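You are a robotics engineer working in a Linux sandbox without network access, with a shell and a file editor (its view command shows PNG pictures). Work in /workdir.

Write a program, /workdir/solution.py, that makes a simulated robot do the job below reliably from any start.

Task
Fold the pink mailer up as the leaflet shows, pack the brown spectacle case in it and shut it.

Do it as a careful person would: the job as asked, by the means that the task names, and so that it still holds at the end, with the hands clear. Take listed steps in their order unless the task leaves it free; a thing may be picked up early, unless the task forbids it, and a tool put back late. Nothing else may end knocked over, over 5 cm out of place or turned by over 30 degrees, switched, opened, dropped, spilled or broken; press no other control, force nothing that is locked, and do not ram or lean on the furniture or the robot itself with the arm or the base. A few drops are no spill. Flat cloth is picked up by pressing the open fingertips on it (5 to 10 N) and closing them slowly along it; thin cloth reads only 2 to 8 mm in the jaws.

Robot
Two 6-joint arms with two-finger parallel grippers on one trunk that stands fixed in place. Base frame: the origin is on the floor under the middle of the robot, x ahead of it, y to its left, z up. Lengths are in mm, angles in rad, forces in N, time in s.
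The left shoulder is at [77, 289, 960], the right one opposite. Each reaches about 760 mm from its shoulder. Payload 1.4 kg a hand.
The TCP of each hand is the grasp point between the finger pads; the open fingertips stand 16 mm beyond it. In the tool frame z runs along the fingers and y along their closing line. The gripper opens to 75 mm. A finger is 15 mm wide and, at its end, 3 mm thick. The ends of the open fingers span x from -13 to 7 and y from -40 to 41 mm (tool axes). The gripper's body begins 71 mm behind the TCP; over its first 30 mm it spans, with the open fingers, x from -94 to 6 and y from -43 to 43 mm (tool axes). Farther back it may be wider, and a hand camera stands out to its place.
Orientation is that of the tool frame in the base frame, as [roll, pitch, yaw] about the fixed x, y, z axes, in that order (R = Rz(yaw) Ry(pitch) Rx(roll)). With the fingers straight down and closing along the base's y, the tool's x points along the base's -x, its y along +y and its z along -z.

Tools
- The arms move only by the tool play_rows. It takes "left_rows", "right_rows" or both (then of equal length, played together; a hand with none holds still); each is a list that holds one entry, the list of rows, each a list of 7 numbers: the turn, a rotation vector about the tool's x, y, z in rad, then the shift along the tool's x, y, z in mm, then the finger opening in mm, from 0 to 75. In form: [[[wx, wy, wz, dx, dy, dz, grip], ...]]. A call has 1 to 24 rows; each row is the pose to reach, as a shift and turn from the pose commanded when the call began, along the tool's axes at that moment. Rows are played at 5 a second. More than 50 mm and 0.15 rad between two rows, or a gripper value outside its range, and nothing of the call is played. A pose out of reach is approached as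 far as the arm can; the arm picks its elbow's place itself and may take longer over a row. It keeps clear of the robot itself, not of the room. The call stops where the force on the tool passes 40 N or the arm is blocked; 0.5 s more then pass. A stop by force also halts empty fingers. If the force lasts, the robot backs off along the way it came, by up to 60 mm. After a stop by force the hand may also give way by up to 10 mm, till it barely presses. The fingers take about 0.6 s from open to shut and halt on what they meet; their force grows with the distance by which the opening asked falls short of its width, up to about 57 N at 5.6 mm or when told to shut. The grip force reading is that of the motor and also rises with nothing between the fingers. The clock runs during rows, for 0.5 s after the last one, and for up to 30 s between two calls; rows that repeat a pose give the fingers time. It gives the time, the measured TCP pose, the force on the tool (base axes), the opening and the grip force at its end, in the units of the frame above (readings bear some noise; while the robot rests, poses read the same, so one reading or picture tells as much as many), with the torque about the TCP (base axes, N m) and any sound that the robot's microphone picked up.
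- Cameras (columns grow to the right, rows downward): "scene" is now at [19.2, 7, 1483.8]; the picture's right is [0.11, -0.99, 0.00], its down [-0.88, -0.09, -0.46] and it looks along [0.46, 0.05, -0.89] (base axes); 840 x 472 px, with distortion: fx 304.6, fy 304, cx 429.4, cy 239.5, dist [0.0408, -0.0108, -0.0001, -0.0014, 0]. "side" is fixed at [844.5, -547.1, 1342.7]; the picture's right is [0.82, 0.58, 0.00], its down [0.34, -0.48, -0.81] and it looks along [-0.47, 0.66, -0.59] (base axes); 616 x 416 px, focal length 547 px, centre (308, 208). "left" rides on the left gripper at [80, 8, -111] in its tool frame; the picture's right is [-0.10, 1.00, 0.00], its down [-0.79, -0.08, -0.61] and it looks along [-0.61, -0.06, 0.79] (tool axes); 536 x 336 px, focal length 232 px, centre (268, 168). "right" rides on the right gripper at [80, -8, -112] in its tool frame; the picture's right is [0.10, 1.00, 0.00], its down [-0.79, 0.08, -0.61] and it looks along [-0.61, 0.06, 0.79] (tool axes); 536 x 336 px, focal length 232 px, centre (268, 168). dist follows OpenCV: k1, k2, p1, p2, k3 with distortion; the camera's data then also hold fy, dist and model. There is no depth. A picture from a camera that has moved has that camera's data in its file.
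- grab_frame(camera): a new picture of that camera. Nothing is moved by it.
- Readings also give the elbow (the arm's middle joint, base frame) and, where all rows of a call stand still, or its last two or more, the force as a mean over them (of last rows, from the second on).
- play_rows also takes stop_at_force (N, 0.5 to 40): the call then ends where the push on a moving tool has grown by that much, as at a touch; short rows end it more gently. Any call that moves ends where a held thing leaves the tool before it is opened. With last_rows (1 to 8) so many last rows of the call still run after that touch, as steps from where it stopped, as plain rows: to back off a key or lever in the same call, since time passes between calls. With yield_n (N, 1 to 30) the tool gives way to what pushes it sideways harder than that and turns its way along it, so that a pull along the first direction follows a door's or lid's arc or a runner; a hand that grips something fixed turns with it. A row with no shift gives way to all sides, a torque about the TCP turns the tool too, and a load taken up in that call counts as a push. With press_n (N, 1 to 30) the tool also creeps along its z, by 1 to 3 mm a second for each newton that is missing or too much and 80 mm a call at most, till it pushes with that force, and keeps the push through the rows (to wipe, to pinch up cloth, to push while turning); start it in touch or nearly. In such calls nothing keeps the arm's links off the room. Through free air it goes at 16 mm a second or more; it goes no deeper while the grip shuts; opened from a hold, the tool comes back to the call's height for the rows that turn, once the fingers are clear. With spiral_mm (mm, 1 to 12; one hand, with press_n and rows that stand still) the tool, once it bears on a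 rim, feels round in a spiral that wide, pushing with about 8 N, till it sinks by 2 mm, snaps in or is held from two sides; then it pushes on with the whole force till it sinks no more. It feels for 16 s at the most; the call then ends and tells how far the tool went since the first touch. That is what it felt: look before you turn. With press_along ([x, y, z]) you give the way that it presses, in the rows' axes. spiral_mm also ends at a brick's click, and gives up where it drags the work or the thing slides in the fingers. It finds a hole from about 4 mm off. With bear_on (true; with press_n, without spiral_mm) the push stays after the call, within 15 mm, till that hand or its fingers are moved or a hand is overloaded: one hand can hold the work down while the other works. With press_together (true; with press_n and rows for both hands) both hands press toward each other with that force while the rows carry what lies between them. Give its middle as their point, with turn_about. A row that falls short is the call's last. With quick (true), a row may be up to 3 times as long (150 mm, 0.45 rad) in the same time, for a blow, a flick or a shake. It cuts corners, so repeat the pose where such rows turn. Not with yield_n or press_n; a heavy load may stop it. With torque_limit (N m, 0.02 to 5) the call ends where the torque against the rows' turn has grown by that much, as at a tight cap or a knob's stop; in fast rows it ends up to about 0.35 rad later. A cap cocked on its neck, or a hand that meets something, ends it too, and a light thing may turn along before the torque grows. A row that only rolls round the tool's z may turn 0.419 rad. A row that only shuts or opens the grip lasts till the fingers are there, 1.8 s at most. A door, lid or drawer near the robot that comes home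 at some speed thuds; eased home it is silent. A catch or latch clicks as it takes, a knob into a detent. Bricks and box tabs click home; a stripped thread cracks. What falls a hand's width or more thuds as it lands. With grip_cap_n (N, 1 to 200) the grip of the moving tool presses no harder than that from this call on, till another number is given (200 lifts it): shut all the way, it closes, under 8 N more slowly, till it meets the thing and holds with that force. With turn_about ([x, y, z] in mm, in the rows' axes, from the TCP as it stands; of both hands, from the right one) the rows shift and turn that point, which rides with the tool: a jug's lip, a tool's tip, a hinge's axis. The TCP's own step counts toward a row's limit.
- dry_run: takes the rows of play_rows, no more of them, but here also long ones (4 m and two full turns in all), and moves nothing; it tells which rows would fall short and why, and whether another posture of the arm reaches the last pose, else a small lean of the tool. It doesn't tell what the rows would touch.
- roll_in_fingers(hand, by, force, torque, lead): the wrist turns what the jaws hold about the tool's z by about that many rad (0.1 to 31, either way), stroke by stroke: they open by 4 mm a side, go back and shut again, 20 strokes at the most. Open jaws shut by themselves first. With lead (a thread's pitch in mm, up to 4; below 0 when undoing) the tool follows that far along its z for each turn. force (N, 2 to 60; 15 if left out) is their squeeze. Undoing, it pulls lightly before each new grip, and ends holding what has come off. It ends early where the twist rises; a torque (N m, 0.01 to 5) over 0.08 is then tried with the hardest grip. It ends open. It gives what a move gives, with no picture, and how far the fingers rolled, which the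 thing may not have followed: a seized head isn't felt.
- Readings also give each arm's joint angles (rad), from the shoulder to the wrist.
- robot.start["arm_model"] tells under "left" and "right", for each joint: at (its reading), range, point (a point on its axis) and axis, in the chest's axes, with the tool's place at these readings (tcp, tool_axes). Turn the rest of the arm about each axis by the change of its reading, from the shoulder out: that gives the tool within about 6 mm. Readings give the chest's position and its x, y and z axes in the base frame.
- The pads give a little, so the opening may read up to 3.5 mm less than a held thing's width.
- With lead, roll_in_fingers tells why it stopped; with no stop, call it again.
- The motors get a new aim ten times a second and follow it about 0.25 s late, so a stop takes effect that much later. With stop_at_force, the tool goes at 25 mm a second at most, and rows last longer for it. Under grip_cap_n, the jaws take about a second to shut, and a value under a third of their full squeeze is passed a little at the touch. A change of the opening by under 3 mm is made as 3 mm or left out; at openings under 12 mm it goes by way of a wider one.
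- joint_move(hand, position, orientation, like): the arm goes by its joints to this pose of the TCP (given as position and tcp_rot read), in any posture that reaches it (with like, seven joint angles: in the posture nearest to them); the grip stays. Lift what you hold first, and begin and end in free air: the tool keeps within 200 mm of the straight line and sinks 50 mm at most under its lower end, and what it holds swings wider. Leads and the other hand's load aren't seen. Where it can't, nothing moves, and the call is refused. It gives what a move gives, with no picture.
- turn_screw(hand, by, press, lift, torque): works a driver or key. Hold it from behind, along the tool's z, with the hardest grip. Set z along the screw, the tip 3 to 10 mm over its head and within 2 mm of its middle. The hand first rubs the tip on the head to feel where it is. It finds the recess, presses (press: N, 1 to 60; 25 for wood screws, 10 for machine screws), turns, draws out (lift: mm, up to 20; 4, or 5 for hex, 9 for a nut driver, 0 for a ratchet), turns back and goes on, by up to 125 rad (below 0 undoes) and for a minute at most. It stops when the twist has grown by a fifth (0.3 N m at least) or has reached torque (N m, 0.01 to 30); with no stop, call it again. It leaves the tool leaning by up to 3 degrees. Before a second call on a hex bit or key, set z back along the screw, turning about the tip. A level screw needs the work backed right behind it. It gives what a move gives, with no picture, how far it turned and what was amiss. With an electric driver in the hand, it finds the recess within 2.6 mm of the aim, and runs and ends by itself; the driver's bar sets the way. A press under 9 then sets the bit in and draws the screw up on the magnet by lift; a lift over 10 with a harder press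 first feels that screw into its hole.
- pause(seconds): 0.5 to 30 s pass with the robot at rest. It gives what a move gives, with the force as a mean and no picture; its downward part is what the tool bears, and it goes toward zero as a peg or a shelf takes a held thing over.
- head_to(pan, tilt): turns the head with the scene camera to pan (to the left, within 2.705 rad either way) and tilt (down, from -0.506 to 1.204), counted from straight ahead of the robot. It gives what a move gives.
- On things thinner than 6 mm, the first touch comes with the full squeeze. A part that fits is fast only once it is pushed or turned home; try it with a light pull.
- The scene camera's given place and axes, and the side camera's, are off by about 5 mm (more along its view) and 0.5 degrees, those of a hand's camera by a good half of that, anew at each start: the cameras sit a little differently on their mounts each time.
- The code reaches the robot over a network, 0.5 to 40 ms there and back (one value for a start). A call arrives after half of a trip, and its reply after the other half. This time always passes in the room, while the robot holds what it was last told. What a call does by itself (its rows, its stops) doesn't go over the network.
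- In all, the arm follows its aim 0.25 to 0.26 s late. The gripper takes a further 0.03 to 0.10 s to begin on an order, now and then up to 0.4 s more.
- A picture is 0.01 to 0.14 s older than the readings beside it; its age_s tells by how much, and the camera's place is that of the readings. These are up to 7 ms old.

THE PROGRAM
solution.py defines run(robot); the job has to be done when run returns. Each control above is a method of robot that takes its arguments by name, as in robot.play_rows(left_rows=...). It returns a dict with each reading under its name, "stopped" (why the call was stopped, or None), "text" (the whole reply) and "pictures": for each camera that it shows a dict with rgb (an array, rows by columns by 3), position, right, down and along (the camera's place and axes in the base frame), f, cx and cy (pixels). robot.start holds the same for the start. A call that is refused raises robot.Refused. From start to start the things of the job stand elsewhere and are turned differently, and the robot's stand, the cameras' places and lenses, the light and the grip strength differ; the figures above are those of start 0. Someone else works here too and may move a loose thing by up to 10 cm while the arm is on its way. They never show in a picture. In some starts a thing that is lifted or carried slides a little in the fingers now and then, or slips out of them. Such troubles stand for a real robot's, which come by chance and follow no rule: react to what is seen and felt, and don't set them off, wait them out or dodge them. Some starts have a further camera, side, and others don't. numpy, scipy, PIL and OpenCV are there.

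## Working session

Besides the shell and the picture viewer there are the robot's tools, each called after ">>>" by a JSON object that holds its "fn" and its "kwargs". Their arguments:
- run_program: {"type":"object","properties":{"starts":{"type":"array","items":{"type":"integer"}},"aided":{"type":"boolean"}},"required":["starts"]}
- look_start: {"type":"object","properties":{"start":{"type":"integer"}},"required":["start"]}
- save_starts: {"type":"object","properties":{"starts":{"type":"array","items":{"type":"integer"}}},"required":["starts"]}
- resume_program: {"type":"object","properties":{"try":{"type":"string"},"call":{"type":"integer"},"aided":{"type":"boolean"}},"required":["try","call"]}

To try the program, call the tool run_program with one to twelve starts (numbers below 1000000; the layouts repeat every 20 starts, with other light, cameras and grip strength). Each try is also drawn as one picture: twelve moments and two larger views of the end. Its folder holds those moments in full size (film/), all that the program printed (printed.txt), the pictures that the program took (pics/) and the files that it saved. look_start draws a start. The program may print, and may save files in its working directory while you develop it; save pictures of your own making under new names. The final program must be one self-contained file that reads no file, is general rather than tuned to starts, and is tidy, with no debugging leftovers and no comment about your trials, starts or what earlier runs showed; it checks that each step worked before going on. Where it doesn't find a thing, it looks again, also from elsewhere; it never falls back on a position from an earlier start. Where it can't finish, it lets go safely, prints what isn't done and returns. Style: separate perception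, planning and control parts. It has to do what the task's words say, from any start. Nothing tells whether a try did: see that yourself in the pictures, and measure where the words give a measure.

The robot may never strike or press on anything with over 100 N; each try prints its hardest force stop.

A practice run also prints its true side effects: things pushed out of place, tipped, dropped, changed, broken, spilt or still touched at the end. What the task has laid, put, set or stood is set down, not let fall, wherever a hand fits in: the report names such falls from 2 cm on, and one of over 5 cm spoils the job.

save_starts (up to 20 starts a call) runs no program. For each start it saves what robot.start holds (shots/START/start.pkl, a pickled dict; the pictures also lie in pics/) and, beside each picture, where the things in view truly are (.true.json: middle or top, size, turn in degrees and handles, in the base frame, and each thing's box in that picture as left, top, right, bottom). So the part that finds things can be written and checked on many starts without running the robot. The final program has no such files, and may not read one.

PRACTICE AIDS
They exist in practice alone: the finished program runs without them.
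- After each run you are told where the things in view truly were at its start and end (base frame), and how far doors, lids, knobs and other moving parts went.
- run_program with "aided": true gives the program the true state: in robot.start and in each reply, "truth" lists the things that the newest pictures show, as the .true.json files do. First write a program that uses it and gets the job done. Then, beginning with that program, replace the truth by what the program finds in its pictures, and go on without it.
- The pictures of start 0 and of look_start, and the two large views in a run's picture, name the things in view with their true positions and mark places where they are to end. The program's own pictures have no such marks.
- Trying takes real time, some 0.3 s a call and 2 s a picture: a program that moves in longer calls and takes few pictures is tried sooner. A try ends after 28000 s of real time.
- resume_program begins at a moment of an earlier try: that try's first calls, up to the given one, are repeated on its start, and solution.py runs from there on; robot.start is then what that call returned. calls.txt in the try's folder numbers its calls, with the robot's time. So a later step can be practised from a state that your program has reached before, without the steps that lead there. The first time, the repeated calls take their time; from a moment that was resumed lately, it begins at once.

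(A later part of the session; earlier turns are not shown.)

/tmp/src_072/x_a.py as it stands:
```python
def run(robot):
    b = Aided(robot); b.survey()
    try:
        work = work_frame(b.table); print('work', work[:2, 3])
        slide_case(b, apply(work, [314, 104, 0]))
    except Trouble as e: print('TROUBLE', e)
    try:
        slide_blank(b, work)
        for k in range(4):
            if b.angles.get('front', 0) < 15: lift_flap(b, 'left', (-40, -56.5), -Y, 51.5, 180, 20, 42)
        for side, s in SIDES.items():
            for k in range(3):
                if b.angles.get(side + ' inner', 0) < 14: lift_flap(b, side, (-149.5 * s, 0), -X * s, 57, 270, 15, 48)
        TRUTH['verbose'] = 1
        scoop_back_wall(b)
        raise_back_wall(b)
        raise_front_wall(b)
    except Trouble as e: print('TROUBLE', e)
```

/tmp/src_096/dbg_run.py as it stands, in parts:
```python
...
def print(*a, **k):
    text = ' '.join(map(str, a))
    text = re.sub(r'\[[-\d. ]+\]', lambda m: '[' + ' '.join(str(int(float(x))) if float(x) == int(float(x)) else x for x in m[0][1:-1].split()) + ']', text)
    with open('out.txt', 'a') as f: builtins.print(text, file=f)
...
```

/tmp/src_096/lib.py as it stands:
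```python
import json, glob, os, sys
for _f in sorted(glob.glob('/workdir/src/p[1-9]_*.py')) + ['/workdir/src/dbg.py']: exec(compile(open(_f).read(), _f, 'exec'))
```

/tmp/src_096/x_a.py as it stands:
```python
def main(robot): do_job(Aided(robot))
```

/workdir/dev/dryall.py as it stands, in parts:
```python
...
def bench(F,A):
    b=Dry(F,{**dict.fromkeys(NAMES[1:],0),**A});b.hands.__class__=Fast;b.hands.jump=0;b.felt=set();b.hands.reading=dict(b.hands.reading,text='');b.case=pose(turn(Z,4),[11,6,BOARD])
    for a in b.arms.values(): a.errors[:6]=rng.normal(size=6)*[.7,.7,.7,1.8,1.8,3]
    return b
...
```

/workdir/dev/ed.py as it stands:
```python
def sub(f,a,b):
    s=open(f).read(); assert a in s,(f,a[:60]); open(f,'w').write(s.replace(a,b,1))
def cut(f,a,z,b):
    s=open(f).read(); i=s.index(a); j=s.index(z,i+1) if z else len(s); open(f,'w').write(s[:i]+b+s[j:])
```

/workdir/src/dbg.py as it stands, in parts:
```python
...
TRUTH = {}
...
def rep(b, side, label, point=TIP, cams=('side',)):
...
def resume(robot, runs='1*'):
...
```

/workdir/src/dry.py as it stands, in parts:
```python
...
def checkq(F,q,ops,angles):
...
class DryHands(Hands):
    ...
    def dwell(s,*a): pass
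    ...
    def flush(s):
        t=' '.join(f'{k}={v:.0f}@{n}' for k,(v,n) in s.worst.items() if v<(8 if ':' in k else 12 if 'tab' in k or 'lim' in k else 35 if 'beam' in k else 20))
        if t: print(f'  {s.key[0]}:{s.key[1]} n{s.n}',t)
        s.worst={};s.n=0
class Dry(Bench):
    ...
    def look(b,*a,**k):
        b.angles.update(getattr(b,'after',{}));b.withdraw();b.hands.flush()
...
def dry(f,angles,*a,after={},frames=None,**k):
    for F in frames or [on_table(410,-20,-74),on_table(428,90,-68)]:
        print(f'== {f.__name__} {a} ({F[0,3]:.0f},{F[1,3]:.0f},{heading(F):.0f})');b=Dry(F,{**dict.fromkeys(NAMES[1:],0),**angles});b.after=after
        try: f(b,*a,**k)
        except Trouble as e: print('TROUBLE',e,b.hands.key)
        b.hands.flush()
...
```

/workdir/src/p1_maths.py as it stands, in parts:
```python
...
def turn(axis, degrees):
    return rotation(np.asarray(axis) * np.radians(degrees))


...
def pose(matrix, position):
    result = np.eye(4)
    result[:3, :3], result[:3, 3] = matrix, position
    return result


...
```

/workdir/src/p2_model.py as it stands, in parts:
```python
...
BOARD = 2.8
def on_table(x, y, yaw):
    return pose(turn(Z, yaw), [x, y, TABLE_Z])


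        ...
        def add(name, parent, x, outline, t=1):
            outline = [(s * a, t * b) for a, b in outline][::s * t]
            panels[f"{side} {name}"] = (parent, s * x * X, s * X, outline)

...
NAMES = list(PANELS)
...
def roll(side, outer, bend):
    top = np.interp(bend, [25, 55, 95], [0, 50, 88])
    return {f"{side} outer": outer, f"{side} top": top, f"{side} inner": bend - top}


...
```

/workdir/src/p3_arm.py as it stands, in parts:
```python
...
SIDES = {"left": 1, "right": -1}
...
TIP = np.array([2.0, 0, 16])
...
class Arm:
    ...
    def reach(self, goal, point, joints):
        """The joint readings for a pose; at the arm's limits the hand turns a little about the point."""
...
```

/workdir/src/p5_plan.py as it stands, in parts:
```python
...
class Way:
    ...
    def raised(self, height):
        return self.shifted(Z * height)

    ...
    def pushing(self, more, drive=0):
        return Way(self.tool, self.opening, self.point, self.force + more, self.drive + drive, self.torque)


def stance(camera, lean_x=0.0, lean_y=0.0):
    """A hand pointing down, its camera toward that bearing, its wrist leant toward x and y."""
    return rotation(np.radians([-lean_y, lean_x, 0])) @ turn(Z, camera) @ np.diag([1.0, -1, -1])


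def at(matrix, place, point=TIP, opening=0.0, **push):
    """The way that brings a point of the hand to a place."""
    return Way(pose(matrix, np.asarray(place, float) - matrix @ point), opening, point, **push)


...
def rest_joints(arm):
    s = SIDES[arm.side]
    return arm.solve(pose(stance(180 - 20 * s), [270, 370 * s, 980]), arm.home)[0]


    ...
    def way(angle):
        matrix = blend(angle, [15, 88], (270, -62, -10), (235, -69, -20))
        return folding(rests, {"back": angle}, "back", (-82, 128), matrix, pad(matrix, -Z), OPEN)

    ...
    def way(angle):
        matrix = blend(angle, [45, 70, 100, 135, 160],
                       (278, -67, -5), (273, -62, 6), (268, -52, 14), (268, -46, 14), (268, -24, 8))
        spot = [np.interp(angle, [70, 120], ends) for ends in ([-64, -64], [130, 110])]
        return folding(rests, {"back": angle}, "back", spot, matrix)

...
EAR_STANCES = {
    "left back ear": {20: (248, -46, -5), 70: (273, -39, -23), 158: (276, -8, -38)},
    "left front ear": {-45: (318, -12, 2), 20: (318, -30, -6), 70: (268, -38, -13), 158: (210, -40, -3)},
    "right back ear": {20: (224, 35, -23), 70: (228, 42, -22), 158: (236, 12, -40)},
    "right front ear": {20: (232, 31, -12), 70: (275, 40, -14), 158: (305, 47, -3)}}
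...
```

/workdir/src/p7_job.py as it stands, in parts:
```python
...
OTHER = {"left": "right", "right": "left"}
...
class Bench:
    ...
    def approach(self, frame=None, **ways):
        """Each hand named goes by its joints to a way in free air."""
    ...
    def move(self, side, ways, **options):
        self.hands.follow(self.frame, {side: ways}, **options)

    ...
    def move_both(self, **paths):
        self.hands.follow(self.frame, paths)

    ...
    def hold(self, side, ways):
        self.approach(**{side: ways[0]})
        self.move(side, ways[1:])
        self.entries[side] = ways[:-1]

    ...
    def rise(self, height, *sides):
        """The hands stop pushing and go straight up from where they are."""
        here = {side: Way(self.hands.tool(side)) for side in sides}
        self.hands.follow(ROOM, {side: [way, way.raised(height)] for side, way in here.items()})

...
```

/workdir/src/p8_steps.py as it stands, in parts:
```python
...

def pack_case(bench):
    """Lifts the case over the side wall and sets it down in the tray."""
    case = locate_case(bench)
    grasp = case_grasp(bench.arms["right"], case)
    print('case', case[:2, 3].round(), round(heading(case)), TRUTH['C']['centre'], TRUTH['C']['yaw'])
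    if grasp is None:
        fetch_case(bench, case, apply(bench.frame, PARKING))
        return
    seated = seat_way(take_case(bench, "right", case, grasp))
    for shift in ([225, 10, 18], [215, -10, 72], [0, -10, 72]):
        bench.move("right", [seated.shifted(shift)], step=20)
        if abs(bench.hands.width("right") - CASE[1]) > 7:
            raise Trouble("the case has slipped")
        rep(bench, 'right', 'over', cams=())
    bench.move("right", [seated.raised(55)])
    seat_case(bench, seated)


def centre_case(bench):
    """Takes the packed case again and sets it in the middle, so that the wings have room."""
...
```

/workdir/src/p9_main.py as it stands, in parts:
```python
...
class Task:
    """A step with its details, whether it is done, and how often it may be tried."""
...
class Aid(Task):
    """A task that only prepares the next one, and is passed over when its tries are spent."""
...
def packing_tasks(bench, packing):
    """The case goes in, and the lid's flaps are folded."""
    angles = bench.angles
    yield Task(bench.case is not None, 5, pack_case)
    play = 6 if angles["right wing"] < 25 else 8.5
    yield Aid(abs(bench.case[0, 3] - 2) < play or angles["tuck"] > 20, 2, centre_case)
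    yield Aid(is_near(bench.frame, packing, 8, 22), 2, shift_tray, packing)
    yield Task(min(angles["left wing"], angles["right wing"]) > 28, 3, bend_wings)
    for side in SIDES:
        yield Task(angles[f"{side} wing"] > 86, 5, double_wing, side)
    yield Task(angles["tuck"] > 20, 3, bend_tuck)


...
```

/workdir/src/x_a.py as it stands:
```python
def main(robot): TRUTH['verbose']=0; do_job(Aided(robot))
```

```bash
cd /workdir/src; sed -n 184,202p p5_plan.py; sed -n 305,314p p5_plan.py; sed -n 458,500p p5_plan.py; sed -n 570,578p p5_plan.py; cat x_b.py; cat > x_b.py <<'E'
def main(robot):
    b = resume(robot); TRUTH['pics']=1; TRUTH['verbose']=0
    side='right'; s=-SIDES[side]
    touch = at(stance(0, 0, -15), [95*s, 0, 55], TIP)
    b.hold(side, [touch.raised(70), touch.raised(8)])
    rep(b, side, 'above'); print(TRUTH['A']['right top'])
    for f in (2, 6, 10, 14, 18, 22):
        b.move(side, [touch.pushing(-Z*f)]); b.hands.dwell(1)
        rep(b, side, f'f{f}'); print('   ', TRUTH['A']['right top'], TRUTH['A']['right outer'])
        b.move(side, [touch, touch.raised(8)])
        rep(b, side, f'off'); print('   ', TRUTH['A']['right top'], TRUTH['A']['right outer'])
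    b.rise(50, side)
E
./mk x_b.py
```

```text
def seat_way(held):
    """Sets the held case down on the base, the wrist leaning to the right and away from the lid."""
    level = max((pose(turn(Z, yaw), [0.5, 2, BOARD]) @ held.tool for yaw in (0, 180)),
                key=lambda tool: tool[0, 0])
    tilt = 17 - np.degrees(np.arcsin(level[1, 2]))
    return at(turn(X, tilt) @ level[:3, :3], apply(level, TIP) + Z * 12 * abs(sin(tilt)))


def packed_grasp(case):
    return Way(case @ at(turn(X, 15) @ stance(0, 25), [15, 2, 12]).tool, 64)


def pressing(arm, place, **push):
    """A shut hand on a place near the table, leaning toward its shoulder as far as it must."""
    home = arm.points[1] - place
    lean, toward = np.clip((np.linalg.norm(home[:2]) - 430) / 3.8, 0, 50), bearing(home)
    return at(stance(toward, lean * cos(toward), lean * sin(toward)), place, **push)




def holding(place, force, *lean):
    """A shut hand that comes down on the base to keep it from sliding."""
    way = at(stance(*lean), [*place, BOARD])
    above = way.backed(90)
    return [above.shifted(-Y * max(above.place()[1] + 30, 0)), way.raised(14), way.raised(4),
            way.pushing(-Z * force)]




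def stand_ways(side, angles):
    """With the flap between the wide open jaws, the outer finger stands the outer wall up."""
    def way(angle):
        inward = turn(Y, angle * SIDES[side]) @ Z
        lean, tilt = np.interp(angle, [45, 89], [45, 58]), np.interp(angle, [30, 75], [18, 30])
        touch = astride(side, *on_outer_wall(angle, 44 - angle / 15), OPEN, lean, tilt)
        return touch.pushing(np.interp(angle, [35, 65], [1.5, 3.5]) * inward, inward)

    return [way(angle) for angle in angles]


def roll_over_ways(side):
    """The outer finger backs the outer wall while the inner one takes the inner wall down."""
    keys = ((38, 56, 59, 0), (38, 53, 46, 0), (39, 50, 34, 1), (39, 46, 18, 2),
            (35, 42, 7, 3), (29, 36, 2, 3), (24, 30, 0, 3), (21, 23, 0, 2))
    return [astride(side, 100, height, opening, lean).pushing(-Z * press + X * 1.5 * SIDES[side], -Z)
            for height, opening, lean, press in keys]


def crimp_way(side, lean, squeeze, press):
    """The jaws, shut on the roll, lean inward, so that the inner finger drags the inner wall down."""
    s, depth = -SIDES[side], 30
    opening = (8.4 + depth * sin(lean)) / cos(lean)
    way = astride(side, 99.4, 52, opening, -lean)
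    corner = way.point - Z * depth / cos(30)
    return at(way.tool[:3, :3], way.place() - Y * depth * sin(30) / cos(30), corner, force=-Z * press,
              torque=-Y * s * squeeze * (depth + 4) * min(lean / 6, 1))


def flanking(side, lean):
    """A hand that comes in from its own side of the mailer, its jaws astride the lid."""
    s = -SIDES[side]
    return stance(90 - 90 * s, lean * s)


def clasp_ways(side):
    """A fingertip that comes to the middle of a closed side wall and pushes on it."""
    s = -SIDES[side]
    way = at(stance(270 - 30 * s, 46 * s, -18), [100 * s, 0, 24], TIP_EDGE)
    return [*way.offsets([50 * s, 0, 70], [22 * s, 0, 0], [3 * s, 0, 0]), way.pushing(-X * 8 * s)]



def lid_way(lid, force, radius=56):
    """The left hand bears on the lid."""
    down = turn(X, lid) @ -Y
    return at(flanking("left", 50), on_lid({"lid": lid}, -10, 107.5 + radius), TIP_EDGE,
              force=down * force, drive=down)


def main(robot):
    b = resume(robot)
    P=packing_frame(b.table,0)
    for g in (P,P@pose(turn(Z,-10),[0,-35,0]),P):
        b.attempt(carry_tray, g); b.look()
    b.attempt(bend_wings); b.look()
    for s in SIDES: b.attempt(double_wing,s); b.look()
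```

>>> {"fn": "resume_program", "kwargs": {"try": "139_start70", "call": 508, "aided": true}}

```text
start 70: the program ran to its end; ended at 933 s after 35 calls; force stops 0; side effects: none; picture: runs/140_start70/film.png
truly, at the start (base frame, mm): pink mailer middle [360.0, 81.0, 741.0], turned 3.0 degrees; brown spectacle case middle [575.0, -41.0, 756.0], turned -98.0 degrees; pink mailer inside top [360.0, 85.0, 743.0], turned 3.0 degrees; pink mailer back wall middle [356.0, 163.0, 741.0], turned to -0.0 degrees (shut 90.0, open 0.0); pink mailer lid middle [353.0, 243.0, 741.0], turned to -0.0 degrees (shut 90.0, open 0.0); pink mailer right back ear middle [476.0, 167.0, 741.0], turned to 0.0 degrees (shut 90.0, open 0.0); pink mailer left back ear middle [237.0, 156.0, 741.0], turned to 0.0 degrees (shut 90.0, open 0.0); pink mailer right lid wing middle [458.0, 250.0, 741.0], turned to 0.0 degrees (shut 90.0, open 0.0); pink mailer left lid wing middle [247.0, 240.0, 741.0], turned to 0.0 degrees (shut 90.0, open 0.0); pink mailer right outer wall middle [484.0, 87.0, 741.0], turned to -0.0 degrees (shut 90.0, open 0.0); pink mailer tuck flap middle [349.0, 320.0, 741.0], turned to -0.0 degrees (shut 90.0, open 0.0); pink mailer left outer wall middle [236.0, 75.0, 741.0], turned to -0.0 degrees (shut 90.0, open 0.0); pink mailer left front ear middle [244.0, -5.0, 741.0], turned to -0.0 degrees (shut 90.0, open 0.0); pink mailer front wall middle [364.0, -1.0, 741.0], turned to 0.0 degrees (shut 90.0, open 0.0); pink mailer right wall top middle [513.0, 88.0, 741.0], turned to 0.0 degrees (shut 90.0, open 0.0); pink mailer left wall top middle [207.0, 74.0, 741.0], turned to 0.0 degrees (shut 90.0, open 0.0)
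truly, at the end (base frame, mm): pink mailer middle [461.0, -18.0, 741.0], turned -65.0 degrees; brown spectacle case middle [639.0, -267.0, 756.0], turned -179.0 degrees; pink mailer inside top [465.0, -16.0, 743.0], turned -65.0 degrees; pink mailer right wall top middle [502.0, -104.0, 792.0], turned to 93.6 degrees (shut 90.0, open 0.0); pink mailer right lid wing middle [558.0, -88.0, 849.0], turned to 1.2 degrees (shut 90.0, open 0.0); pink mailer right inner wall middle [501.0, -100.0, 767.0], turned to 85.6 degrees (shut 90.0, open 0.0); pink mailer right outer wall middle [504.0, -107.0, 767.0], turned to 89.5 degrees (shut 90.0, open 0.0); pink mailer right front ear middle [473.0, -117.0, 766.0], turned to 89.5 degrees (shut 90.0, open 0.0); pink mailer right back ear middle [531.0, -90.0, 766.0], turned to 89.5 degrees (shut 90.0, open 0.0); pink mailer lid middle [514.0, 7.0, 847.0], turned to -0.0 degrees (shut 90.0, open 0.0); pink mailer tuck flap middle [514.0, 7.0, 924.0], turned to 0.2 degrees (shut 90.0, open 0.0); pink mailer front wall middle [410.0, -42.0, 767.0], turned to 89.4 degrees (shut 90.0, open 0.0); pink mailer back wall middle [513.0, 7.0, 767.0], turned to 89.4 degrees (shut 90.0, open 0.0); pink mailer left wall top middle [421.0, 68.0, 793.0], turned to 89.9 degrees (shut 90.0, open 0.0); pink mailer left inner wall middle [422.0, 65.0, 767.0], turned to 89.3 degrees (shut 90.0, open 0.0); pink mailer left lid wing middle [468.0, 102.0, 849.0], turned to 1.4 degrees (shut 90.0, open 0.0)
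truly, parts that move: pink mailer back wall turns from 90 (shut) to 0 (open) degrees: -0 at the start, -0.1 to 143.8 on the way, 89.4 at the end; pink mailer lid turns from 90 (shut) to 0 (open) degrees: -0 at the start, -4.5 to 3.4 on the way, -0 at the end; pink mailer right back ear turns from 90 (shut) to 0 (open) degrees: 0 at the start, -6.7 to 153.7 on the way, 89.5 at the end; pink mailer left back ear turns from 90 (shut) to 0 (open) degrees: 0 at the start, -19.8 to 159.3 on the way, 89.5 at the end; pink mailer right lid wing turns from 90 (shut) to 0 (open) degrees: 0 at the start, 0 to 1.4 on the way, 1.2 at the end; pink mailer left lid wing turns from 90 (shut) to 0 (open) degrees: 0 at the start, 0 to 15.1 on the way, 1.4 at the end; pink mailer right outer wall turns from 90 (shut) to 0 (open) degrees: -0 at the start, -0.1 to 90.6 on the way, 89.5 at the end; pink mailer tuck flap turns from 90 (shut) to 0 (open) degrees: -0 at the start, -0 to 0.2 on the way, 0.2 at the end
```

```bash
cd /workdir; cut -c1-170 runs/140_start70/out.txt; grep -E "^LOOK1[4-9]" runs/139_start70/out.txt | cut -c1-80; for r in runs/139_*; do grep -A1 -h "close side wall left" $r/out.txt >/dev/null; awk '/>> close side wall left/{p=1} p&&/^LOOK/{print substr($0,1,75); exit}' $r/out.txt; done
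```

```text
resumed /workdir/runs/139_start70/s17.pkl
above   r tip [94 -1 63] err [-1 -1 0] rot 0 f [0 0 1] w0/46N box [-1 -2 -4] LO=89 LT=90 LI=89
78.7
f2      r tip [95 -5 51] err [0 -5 -4] rot 1 f [0 -1 6] w0/46N box [-1 -2 -4] 
    79.6 89.6
off     r tip [94 -2 59] err [-1 -2 -4] rot 1 f [-1 0 -1] w0/46N box [-1 -2 -4] 
    79.6 89.6
f6      r tip [93 -8 50] err [-2 -8 -5] rot 2 f [-1 0 8] w0/46N box [-1 -2 -4] 
    80.2 89.6
  ~~ box [2, -2, 6] call 521 move | self.hands.follow(self.frame, {side: ways}, **options)
off     r tip [94 -3 59] err [-1 -3 -4] rot 1 f [0 1 0] w0/46N box [1 -1 -1] 
    80.1 89.6
f10     r tip [93 -10 49] err [-2 -10 -6] rot 2 f [-2 -1 13] w0/45N box [1 -1 -1] 
    81.0 89.6
off     r tip [94 -3 59] err [-1 -3 -4] rot 1 f [0 -2 -1] w0/46N box [1 -1 -1] 
    80.6 89.6
f14     r tip [92 -13 47] err [-3 -13 -8] rot 3 f [0 0 14] w0/46N box [1 -1 -1] 
    81.1 89.7
off     r tip [94 -3 61] err [-1 -3 -2] rot 1 f [-1 2 1] w0/46N box [2 -1 1] 
    80.6 89.6
f18     r tip [90 -13 45] err [-5 -13 -10] rot 3 f [-1 0 18] w0/46N box [2 -1 1] RT=92 RI=89
    91.9 89.5
off     r tip [94 -3 58] err [-1 -3 -5] rot 1 f [0 -1 0] w0/46N box [2 0 2] 
    90.6 89.4
f22     r tip [91 -17 42] err [-4 -17 -13] rot 4 f [0 0 21] w0/46N box [2 0 2] RT=95 RI=86
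    94.9 89.6
off     r tip [93 -3 61] err [-2 -3 -2] rot 1 f [0 0 -1] w0/46N box [2 0 3] 
    93.6 89.5
LOOK14 call 377 t693 at 443,-25,-70 moved [1 0 1] vs [1 2 2] 0.91 front=88 back=
LOOK15 call 421 t757 at 445,-27,-69 moved [1 2 1] vs [1 3 3] 0.84 front=86 back=
LOOK16 call 461 t828 at 445,-25,-68 moved [1 1 0] vs [1 2 2] 0.85 front=87 back=
LOOK17 call 508 t898 at 450,-25,-68 moved [0 4 5] vs [1 2 4] 0.79 front=88 back=
LOOK18 call 529 t934 at 448,-26,-69 moved [0 0 -2] vs [1 2 4] 0.82 front=88 back
LOOK19 call 540 t956 at 398,1,-87 moved [0 -1 0] vs [0 3 3] 0.81 front=89 back=9
LOOK17 call 505 t882 at 436,-7,-71 moved [-1 5 5] vs [-1 1 1] 0.83 front=88
LOOK17 call 504 t884 at 425,2,-70 moved [0 7 2] vs [0 1 2] 0.81 front=89 ba
LOOK16 call 490 t855 at 439,-18,-70 moved [-1 2 3] vs [1 2 3] 0.80 front=89
LOOK15 call 478 t835 at 432,62,-69 moved [-1 10 3] vs [0 -1 1] 0.86 front=8
LOOK17 call 513 t921 at 433,-13,-67 moved [-1 5 4] vs [0 1 1] 0.87 front=88
LOOK16 call 501 t895 at 438,5,-67 moved [0 5 4] vs [0 1 2] 0.71 front=88 ba
LOOK17 call 508 t898 at 450,-25,-68 moved [0 4 5] vs [1 2 4] 0.79 front=88 
LOOK16 call 492 t852 at 448,-15,-67 moved [0 7 4] vs [1 2 3] 0.83 front=89 
LOOK15 call 489 t851 at 429,-7,-71 moved [0 7 2] vs [0 1 0] 0.83 front=88 b
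LOOK16 call 480 t844 at 427,-12,-67 moved [0 7 1] vs [0 0 2] 0.84 front=89 
```

```bash
cd /workdir; for r in runs/12[0-9]_* runs/13[0-9]_*; do [ -f $r/out.txt ] && awk '/>> pack case/{p=1} p&&/^LOOK/{print; exit}' $r/out.txt | grep -oE "(LT|RT)=[0-9]+" | tr '\n' ' '; done | tr ' ' '\n' | sort | uniq -c | awk '{printf "%s:%s ", $2,$1}'; echo; cd src; export OMP_NUM_THREADS=1; cat > /tmp/d.py <<'E'
exec(open('/workdir/src/dry.py').read())
T={**{e:90 for e in EAR_STANCES},**roll('right',90,179),**roll('left',90,179),'front':89,'back':89}
for cam,lx,ly,y in ((0,0,-15,0),(0,0,-8,-3),(0,0,-4,-5),(0,8,-8,0)):
  for side in SIDES:
    s=-SIDES[side]
    for F in (on_table(425,-20,-70),on_table(430,140,-68)):
        b=Dry(F,{**dict.fromkeys(NAMES[1:],0),**T}); out={}
        touch=at(stance(90-90*s+cam*s,lx*s,ly),[92*s,y,54])
        for h in (70,0):
            q=b.arms[side].reach(F@touch.raised(h).tool,TIP,b.arms[side].home)
            r=checkq(F,{side:q,OTHER[side]:rest_joints(b.arms[OTHER[side]])},{side:0,OTHER[side]:75},b.angles)
            for k,v in r.items():
                if k[0]==side[0] and (k[1]!=':' or k[2:] in('lid','tuck','LW','RW')) and v<40: out[k]=min(out.get(k,99),round(v))
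        print(cam,lx,ly,y,side,out)
E
python3 /tmp/d.py
```

```text
LT=78:1 LT=79:1 LT=84:1 LT=85:5 LT=86:1 LT=87:6 LT=88:9 LT=89:9 LT=90:12 LT=91:3 LT=92:1 LT=93:1 RT=74:1 RT=75:2 RT=76:3 RT=77:2 RT=78:7 RT=79:6 RT=80:4 RT=81:7 RT=82:5 RT=83:5 RT=84:2 RT=85:2 RT=86:3 RT=87:1 
0 0 -15 0 left {'llim': 30, 'l:tuck': 27, 'l:lid': 26, 'l:LW': 27}
0 0 -15 0 left {'l:tuck': 27, 'l:lid': 26, 'l:LW': 27}
0 0 -15 0 right {'rlim': 38, 'r:tuck': 27, 'r:lid': 26, 'r:RW': 27}
0 0 -15 0 right {'rlim': 20, 'r:tuck': 27, 'r:lid': 26, 'r:RW': 27}
0 0 -8 -3 left {'llim': 25, 'l:tuck': 24, 'l:lid': 22, 'l:LW': 23, 'l:RW': 38}
0 0 -8 -3 left {'llim': 36, 'l:tuck': 24, 'l:lid': 22, 'l:LW': 23, 'l:RW': 38}
0 0 -8 -3 right {'rlim': 31, 'r:tuck': 24, 'r:lid': 22, 'r:LW': 38, 'r:RW': 23}
0 0 -8 -3 right {'rlim': -6, 'r:tuck': 25, 'r:lid': 22, 'r:LW': 38, 'r:RW': 23}
0 0 -4 -5 left {'llim': 21, 'l:lid': 21, 'l:tuck': 22, 'l:LW': 21, 'l:RW': 34}
0 0 -4 -5 left {'llim': 32, 'l:lid': 21, 'l:tuck': 22, 'l:LW': 21, 'l:RW': 34}
0 0 -4 -5 right {'rlim': 24, 'r:lid': 21, 'r:tuck': 15, 'r:LW': 34, 'r:RW': 21}
0 0 -4 -5 right {'rlim': -5, 'r:tuck': 20, 'r:lid': 22, 'r:LW': 37, 'r:RW': 22}
0 8 -8 0 left {'llim': 35, 'l:tuck': 21, 'l:lid': 20, 'l:LW': 20}
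0 8 -8 0 left {'l:tuck': 21, 'l:lid': 20, 'l:LW': 20}
0 8 -8 0 right {'rlim': 32, 'r:tuck': 21, 'r:lid': 20, 'r:RW': 20}
0 8 -8 0 right {'rlim': 5, 'r:tuck': 21, 'r:lid': 20, 'r:RW': 20}
```

```bash
cd /workdir/src; export OMP_NUM_THREADS=1; mkdir -p ../dev/bak139; cp p*.py ../dev/bak139/; cat > /tmp/e.py <<'E'
exec(open('/workdir/dev/ed.py').read())
sub('p5_plan.py','def flanking(side, lean):','''def roll_top_way(side):
    """Flat fingertips across the top of a closed side wall."""
    s = -SIDES[side]
    return at(stance(90 - 90 * s, 0, -15), [94 * s, 2, 53])


def flanking(side, lean):''')
sub('p8_steps.py','def pack_case(bench):','''def level_rolls(bench):
    """Presses on the tops of both side walls, so that the inner walls go fully home."""
    tops = {side: roll_top_way(side) for side in SIDES}
    bench.approach(**{side: way.raised(70) for side, way in tops.items()})
    bench.move_both(**{side: [way.raised(10), way] for side, way in tops.items()})
    for forces in ((8, 16, 24, 24), (12, 0)):
        bench.move_both(**{side: [way.pushing(-Z * force) for force in forces] for side, way in tops.items()})
        rep(bench, 'left', 'level'); rep(bench, 'right', 'level')
    bench.felt.add("rolls levelled")
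    bench.move_both(**{side: [way.raised(70)] for side, way in tops.items()})


def pack_case(bench):''')
sub('p9_main.py','''    yield Task(bench.case is not None, 5, pack_case)''','''    yield Aid(bench.case is not None or "rolls levelled" in bench.felt, 2, level_rolls)
    yield Task(bench.case is not None, 5, pack_case)''')
E
python3 /tmp/e.py; cat > /tmp/d.py <<'E'
exec(open('/workdir/src/dry.py').read().replace("else 20))","else 60))"))
T={**{e:90 for e in EAR_STANCES},**roll('right',90,179),**roll('left',90,179),'front':89,'back':89}
Dry.felt=set()
dry(level_rolls,T,frames=[on_table(425,-20,-70),on_table(450,-25,-64),on_table(430,80,-76),on_table(430,150,-68)])
E
python3 /tmp/d.py; grep -n "def follow" -A32 p6_control.py; grep -n "def swing" -A32 p6_control.py
```

```text
== level_rolls () (425,-20,-70)
  level_rolls:319 n10 rlim=11@1 arms=-26@10
  level_rolls:320 n7 l:LO=-1@7 l:LT=-2@7 l:LI=-2@7 r:RO=-1@7 r:RT=-2@7 r:RI=-2@7 arms=-26@5
  level_rolls:322 n18 l:LO=-1@1 l:LT=-2@1 l:LI=-2@1 r:RO=-1@1 r:RT=-2@1 r:RI=-2@1 arms=-26@1
  level_rolls:325 n6 arms=-26@6
== level_rolls () (450,-25,-64)
  level_rolls:319 n11 rlim=6@1 arms=-23@11
  level_rolls:320 n7 l:LO=-1@7 l:LT=-2@7 l:LI=-2@7 r:RO=-1@7 r:RT=-2@7 r:RI=-2@7 arms=-23@1
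  level_rolls:322 n18 l:LO=-1@1 l:LT=-2@1 l:LI=-2@1 r:RO=-1@1 r:RT=-2@1 r:RI=-2@1 arms=-23@1
  level_rolls:325 n6 arms=-23@6
== level_rolls () (430,80,-76)
  level_rolls:319 n7 arms=-36@7
  level_rolls:320 n7 l:LO=-1@7 l:LT=-2@7 l:LI=-2@7 r:RO=-1@7 r:RT=-2@7 r:RI=-2@7 arms=-37@1
  level_rolls:322 n18 l:LO=-1@1 l:LT=-2@1 l:LI=-2@1 r:RO=-1@1 r:RT=-2@1 r:RI=-2@1 arms=-36@1
  level_rolls:325 n6 arms=-36@6
== level_rolls () (430,150,-68)
  level_rolls:319 n9 arms=-34@9
  level_rolls:320 n7 l:LO=-1@7 l:LT=-2@7 l:LI=-2@7 r:RO=-1@7 r:RT=-2@7 r:RI=-2@7 arms=-34@1
  level_rolls:322 n18 l:LO=-1@1 l:LT=-2@1 l:LI=-2@1 r:RO=-1@1 r:RT=-2@1 r:RI=-2@1 arms=-34@1
  level_rolls:325 n6 arms=-34@1
68:    def follow(self, frame, paths, step=12, grip=None, **options):
69-        """Each hand named passes through its ways, which are given in the frame."""
70-        for side in self.astray & set(paths):
71-            self.set_anew(side)
72-        paths = {side: self.trace(side, frame, ways, step) for side, ways in paths.items()}
73-        if grip is not None:
74-            paths = {side: [(joints, load, grip) for joints, load, _ in stages]
75-                     for side, stages in paths.items()}
76-        self.play(paths, **options)
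77-
78-    def drive(self, frame, paths, step=6, most=14):
79-        """Follows the ways one by one, pushing harder or less hard by how far each hand lags."""
80-        extra = dict.fromkeys(paths, 0.0)
81-        for ways in zip(*paths.values()):
82-            ways = dict(zip(paths, ways))
83-            self.follow(frame, {side: [way.pushing(way.drive * extra[side])]
84-                                for side, way in ways.items()}, step)
85-            for side, way in ways.items():
86-                lag = self.lag(side, frame, way) @ way.drive
87-                extra[side] = np.clip(extra[side] + 0.22 * lag, -way.force @ way.drive, most)
88-                self.on_step(side, frame, way, extra[side])
89-
90-    def chase(self, frame, paths, most=20):
91-        """Follows both hands' ways one by one, aiming beyond them by how far each hand lags.
92-
93-        The left hand backs the work. Where it gives way along the frame's y, the right one
94-        follows, and that one also pushes harder as it lags. Returns whether the backing held.
95-        """
96-        lead, extra = {side: np.zeros(3) for side in paths}, dict.fromkeys(paths, 0.0)
97-        for stage, ways in enumerate(zip(*paths.values())):
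98-            ways = dict(zip(paths, ways))
99-            self.follow(frame, {side: [way.shifted(lead[side]).pushing(way.force + way.drive * extra[side])]
100-                                for side, way in ways.items()}, 6)
122:    def swing(self, **goals):
123-        """Each hand named goes by its joints to a (joint angles, opening), in free air."""
124-        paths = {}
125-        for side, (joints, opening) in goals.items():
126-            off = difference(self.commanded[side], read_pose(self.reading, side))
127-            if side in self.astray | self.unsure or np.linalg.norm(off * [4, 4, 4, 1, 1, 1]) > 18:
128-                self.set_anew(side)
129-            count = 1 + int(np.abs((joints - self.goal[side]) * [2, 2, 2, 1, 1, 1]).max() / 0.12)
130-            paths[side] = [(self.goal[side] + (joints - self.goal[side]) * (k + 1) / count,
131-                            NO_LOAD, opening) for k in range(count)]
132-        self.play(paths)
133-
134-    def back_off(self):
135-        """Whatever the arms were last told, the jaws open a little; low hands draw back and rise."""
136-        rows, draws = {}, [(0, 0)] * 3 + [(20, 3), (45, 10), (65, 35), (75, 70)]
137-        for side in SIDES:
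138-            self.opening[side] = min(self.width(side) + (40 if self.width(side) > 1 else 0), OPEN)
139-            tool = read_pose(self.reading, side)
140-            back, up = np.array([-Z, tool[2, :3]]) * (tool[2, 3] < TABLE_Z + 190)
141-            shifts = [back * a + up * b for a, b in draws]
142-            rows[f"{side}_rows"] = [[[0, 0, 0, *shift.tolist(), self.opening[side]] for shift in shifts]]
143-        self.reading = self.robot.play_rows(**rows, grip_cap_n=200)
144-        self.astray.update(SIDES)
145-
146-    def set_anew(self, side):
147-        """After a move that fell short, gives the arm a known aim again, close to where it is."""
148-        arm, now = self.arms[side], read_pose(self.reading, side)
149-        self.astray.discard(side)
150-        self.unsure.add(side)
151-        self.commanded[side] = now
152-        for shift in (Z * 10, unit(arm.points[1] + Z * 300 - now[:3, 3]) * 30):
153-            tool = pose(np.eye(3), shift) @ now
154-            try:
```

```bash
cd /workdir/src; export OMP_NUM_THREADS=1; cat > /tmp/e.py <<'E'
exec(open('/workdir/dev/ed.py').read())
cut('p8_steps.py','def level_rolls(bench):','def pack_case(bench):','''def level_roll(bench, side):
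    """Presses on the top of a closed side wall, so that its inner wall goes fully home."""
    top = roll_top_way(side)
    bench.hold(side, [top.raised(70), top.raised(10), top])
    bench.move(side, [top.pushing(-Z * force) for force in (8, 16, 24, 24)])
    rep(bench, side, 'level')
    bench.felt.add(f"{side} roll pressed")
    bench.move(side, [top.pushing(-Z * 12), top, top.raised(70)])


''')
sub('p9_main.py','''    yield Aid(bench.case is not None or "rolls levelled" in bench.felt, 2, level_rolls)
''','''    for side in SIDES:
        yield Aid(bench.case is not None or f"{side} roll pressed" in bench.felt, 2, level_roll, side)
''')
E
python3 /tmp/e.py; cat > /tmp/d.py <<'E'
exec(open('/workdir/src/dry.py').read().replace("else 20))","else 60))").replace("8 if ':'","15 if ':'"))
T={**{e:90 for e in EAR_STANCES},**roll('right',90,179),**roll('left',90,179),'front':89,'back':89}
Dry.felt=set()
def both(b,side): level_roll(b,side); b.look()
for side in SIDES: dry(both,T,side,frames=[on_table(425,-20,-70),on_table(450,-25,-64),on_table(430,80,-76),on_table(430,150,-68)])
E
python3 /tmp/d.py | sed -E 's/ [lr]:[LR][OTI]=[-0-9@]+//g; s/ [lr]:[LR][FB]E=[-0-9@]+//g'
```

```text
== both ('left',) (425,-20,-70)
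  level_roll:319 n28 rlim=6@1
  level_roll:320 n10
  level_roll:323 n14
  ?:0 n11 l:tuck=11@1 rlim=5@11
== both ('left',) (450,-25,-64)
  level_roll:319 n32 rlim=2@1
  level_roll:320 n10
  level_roll:323 n14
  ?:0 n14 l:tuck=11@1 rlim=1@14
== both ('left',) (430,80,-76)
  level_roll:319 n27 rlim=10@13
  level_roll:320 n10
  level_roll:323 n14
  ?:0 n13 l:lid=15@1 l:tuck=9@1 rlim=10@1
== both ('left',) (430,150,-68)
  level_roll:319 n29 rlim=10@15
  level_roll:320 n10
  level_roll:323 n14
  ?:0 n15 l:lid=14@1 l:tuck=8@1 rlim=10@1
== both ('right',) (425,-20,-70)
  level_roll:319 n26 llim=10@13 rlim=11@14
  level_roll:320 n10
  level_roll:323 n14
  ?:0 n13 llim=11@1 rlim=5@13 r:tuck=11@1
== both ('right',) (450,-25,-64)
  level_roll:319 n28 llim=10@14 rlim=6@15
  level_roll:320 n10
  level_roll:323 n14
  ?:0 n14 llim=11@1 rlim=1@14 r:tuck=13@1
== both ('right',) (430,80,-76)
  level_roll:319 n19 llim=10@7
  level_roll:320 n10
  level_roll:323 n14
  ?:0 n7 llim=10@1 rlim=11@7 r:tuck=13@1 arms=56@3
== both ('right',) (430,150,-68)
  level_roll:319 n19 llim=10@4 arms=45@13
  level_roll:320 n10
  level_roll:323 n14 arms=45@14
  ?:0 n9 llim=11@1 r:tuck=13@1 arms=34@1
```

```bash
cd /workdir/src; export OMP_NUM_THREADS=1; sed -i 's/\[top.raised(70), top.raised(10), top\]/[top.backed(80), top.raised(10), top]/; s/top, top.raised(70)\])/top, top.backed(80)])/' p8_steps.py; grep -h "leant on" ../runs/1[2-3][0-9]_*/out.txt | sed -E 's/t[0-9]+//' | sort | uniq -c; for r in ../runs/13[0-9]_*; do grep -B30 "leant on" $r/out.txt | grep -E "^>>|leant" | tail -2 | tr '\n' ' ' | cut -c1-150 | grep . && echo $r; done; cat > /tmp/d.py <<'E'
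exec(open('/workdir/src/dry.py').read().replace("else 20))","else 60))").replace("8 if ':'","15 if ':'"))
T={**{e:90 for e in EAR_STANCES},**roll('right',90,179),**roll('left',90,179),'front':89,'back':89}
Dry.felt=set();Dry.case=pose(turn(Z,4),[-9,8,BOARD])
def both(b): centre_case(b); b.look()
dry(both,T,frames=[on_table(435,-20,-72),on_table(430,61,-70)])
E
python3 /tmp/d.py
```

```text
      1   !!  ['the left forearm leant on something, up to 8 N']
      2   !!  ['the right forearm leant on something, up to 4 N']
>> centre case 1   !! t923 ['the right forearm leant on something, up to 4 N'] 
../runs/139_start63
>> centre case 1   !! t882 ['the right forearm leant on something, up to 4 N'] 
../runs/139_start65
== both () (435,-20,-72)
  centre_case:347 n33 llim=10@13 rlim=10@14 r:front=-0@33 r:back=5@33 r:lid=1@31 r:tuck=6@27
  centre_case:348 n3 r:front=12@1 r:lid=13@1
  centre_case:350 n1 r:front=14@1 r:lid=13@1
  seat_case:355 n3 r:front=5@3
  seat_case:358 n2 r:front=-10@1 r:back=15@1 r:lid=13@1
  seat_case:359 n12 r:front=-10@1 r:back=15@1 r:lid=13@1
  ?:0 n13 llim=10@1 rlim=6@13
== both () (430,61,-70)
  centre_case:347 n28 llim=10@9 rlim=11@10 r:front=-0@28 r:back=5@28 r:lid=1@26 r:tuck=6@22
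  centre_case:348 n3 r:front=12@1 r:lid=13@1
  centre_case:350 n1 r:front=14@1 r:lid=13@1
  seat_case:355 n3 r:front=5@3
  seat_case:358 n2 r:front=-10@1 r:back=15@1 r:lid=13@1
  seat_case:359 n12 r:front=-10@1 r:back=15@1 r:lid=13@1
  ?:0 n11 llim=11@1 rlim=6@11
```

```bash
cd /workdir; sed -n '524,537p' runs/139_start63/calls.txt | cut -c1-160; grep -A8 ">> centre case 1" runs/139_start63/out.txt | cut -c1-170; grep -A8 ">> centre case 1" runs/139_start65/out.txt | cut -c1-170; grep -n "def spheres" -A8 src/chk.py; grep -n "def parts" -A8 src/chk.py
```

```text
524 918.2 s play_rows
525 920.7 s play_rows
526 923.4 s play_rows
527 925.0 s play_rows
528 926.4 s play_rows
529 927.4 s play_rows
530 928.5 s play_rows
531 931.4 s play_rows
532 934.7 s play_rows
533 934.7 s grab_frame
534 934.7 s grab_frame
535 934.8 s grab_frame
536 939.4 s play_rows
537 941.3 s play_rows
>> centre case 1
  !! t923 ['the right forearm leant on something, up to 4 N']
down    r tip [18 6 23] err [3 -4 1] rot 1 f [2 -2 7] w54/27N box [0 -2 -2] 
LOOK19 call 536 t935 at 435,-20,-72 moved [0 0 0] vs [0 2 3] 0.82 front=88 back=89 LO=89 LT=87 LI=92 LFE=90 LBE=90 RO=90 RT=82 RI=97 RFE=90 RBE=90 cpu2 ERR 
packed [1 8 19] 1 seen [4 8 2]
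>> shift tray 1
  ~~ box [-16, -28, -31] call 541 shift_tray | bench.move("left", [held], step=6)
LOOK20 call 547 t955 at 400,-2,-87 moved [0 2 2] vs [0 2 3] 0.85 front=89 back=89 LO=89 LT=87 LI=92 LFE=90 LBE=90 RO=90 RT=82 RI=97 RFE=90 RBE=90 cpu2 ERR 
packed [1 8 19] 0 seen [2 10 1]
>> centre case 1
  !! t882 ['the right forearm leant on something, up to 4 N']
down    r tip [12 6 23] err [-2 -2 1] rot 1 f [1 1 8] w54/29N box [-1 -1 0] 
  !! t888 ["right hand out of reach, approached as far as the arm can: row 1 (row 1: the arm can't take that pose from this posture; short by 0.0 mm and 0.07 rad)"]
LOOK17 call 513 t895 at 430,61,-70 moved [0 -1 2] vs [1 0 3] 0.84 front=89 back=89 LO=89 LT=88 LI=92 LFE=90 LBE=90 RO=90 RT=80 RI=99 RFE=90 RBE=90 cpu2 ERR 
packed [-3 9 19] 2 seen [-1 9 2]
>> shift tray 1
  ~~ box [-1, -1, -5] call 517 shift_tray | take_front_wall(bench, "left")
  ~~ box [-13, 9, -22] call 518 shift_tray | bench.move("left", [held], step=6)
19:def spheres(ch):
20-    T,P,A=ch;z=T[:3,2]
21-    def fr(o,x,y): x=unit(x);y=unit(y-x*(y@x));return pose(np.c_[x,y,np.cross(x,y)],o)
22-    Fs=np.array([T,fr(P[5],A[4],np.cross(z,A[4])),fr(P[3],A[4],A[3]),fr(P[3],P[3]-P[2],A[3])])
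23-    C=np.einsum('kij,kj->ki',Fs[_lk,:3,:3],_X[:,:3])+Fs[_lk,:3,3]
24-    return np.vstack([C,P[3],P[4],P[5],(P[4]+P[5])/2]),np.r_[_X[:,3],38,34,34,34]
25-def sdist(side,op,T,pts,skip=None):
26-    L=apply(inverse(T),pts)
27-    return np.min([(L@E[:,:3].T+E[:,3]).max(1) for k,(_,E) in enumerate(parts(side,op)) if k!=skip],0)
12:def parts(side,op):
13-    k=(side,round(op/4))
14-    if k not in _c:
15-        y=8*SIDES[side]
16-        _c[k]=[dense(V) for V in(finger_corners(1,op),finger_corners(-1,op),PALM.astype(float),box_((-82,-5),(-32,32),(-90,-190)),box_((55,100),(y-22,y+22),(-84,-135)),box_((-5,55),(-20,20),(-95,-130)))]
17-    return _c[k]
18-_lk,_X=pickle.load(open('/workdir/dev/spheres.pkl','rb'));_m=(_X[:,3]>13);_lk,_X=_lk[_m],_X[_m]
19-def spheres(ch):
20-    T,P,A=ch;z=T[:3,2]
```

```bash
cd /workdir/src; ./mk x_a.py; grep -n "def level_roll" -A9 p8_steps.py
```

```text
316:def level_roll(bench, side):
317-    """Presses on the top of a closed side wall, so that its inner wall goes fully home."""
318-    top = roll_top_way(side)
319-    bench.hold(side, [top.backed(80), top.raised(10), top])
320-    bench.move(side, [top.pushing(-Z * force) for force in (8, 16, 24, 24)])
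321-    rep(bench, side, 'level')
322-    bench.felt.add(f"{side} roll pressed")
323-    bench.move(side, [top.pushing(-Z * 12), top, top.backed(80)])
324-
325-
```

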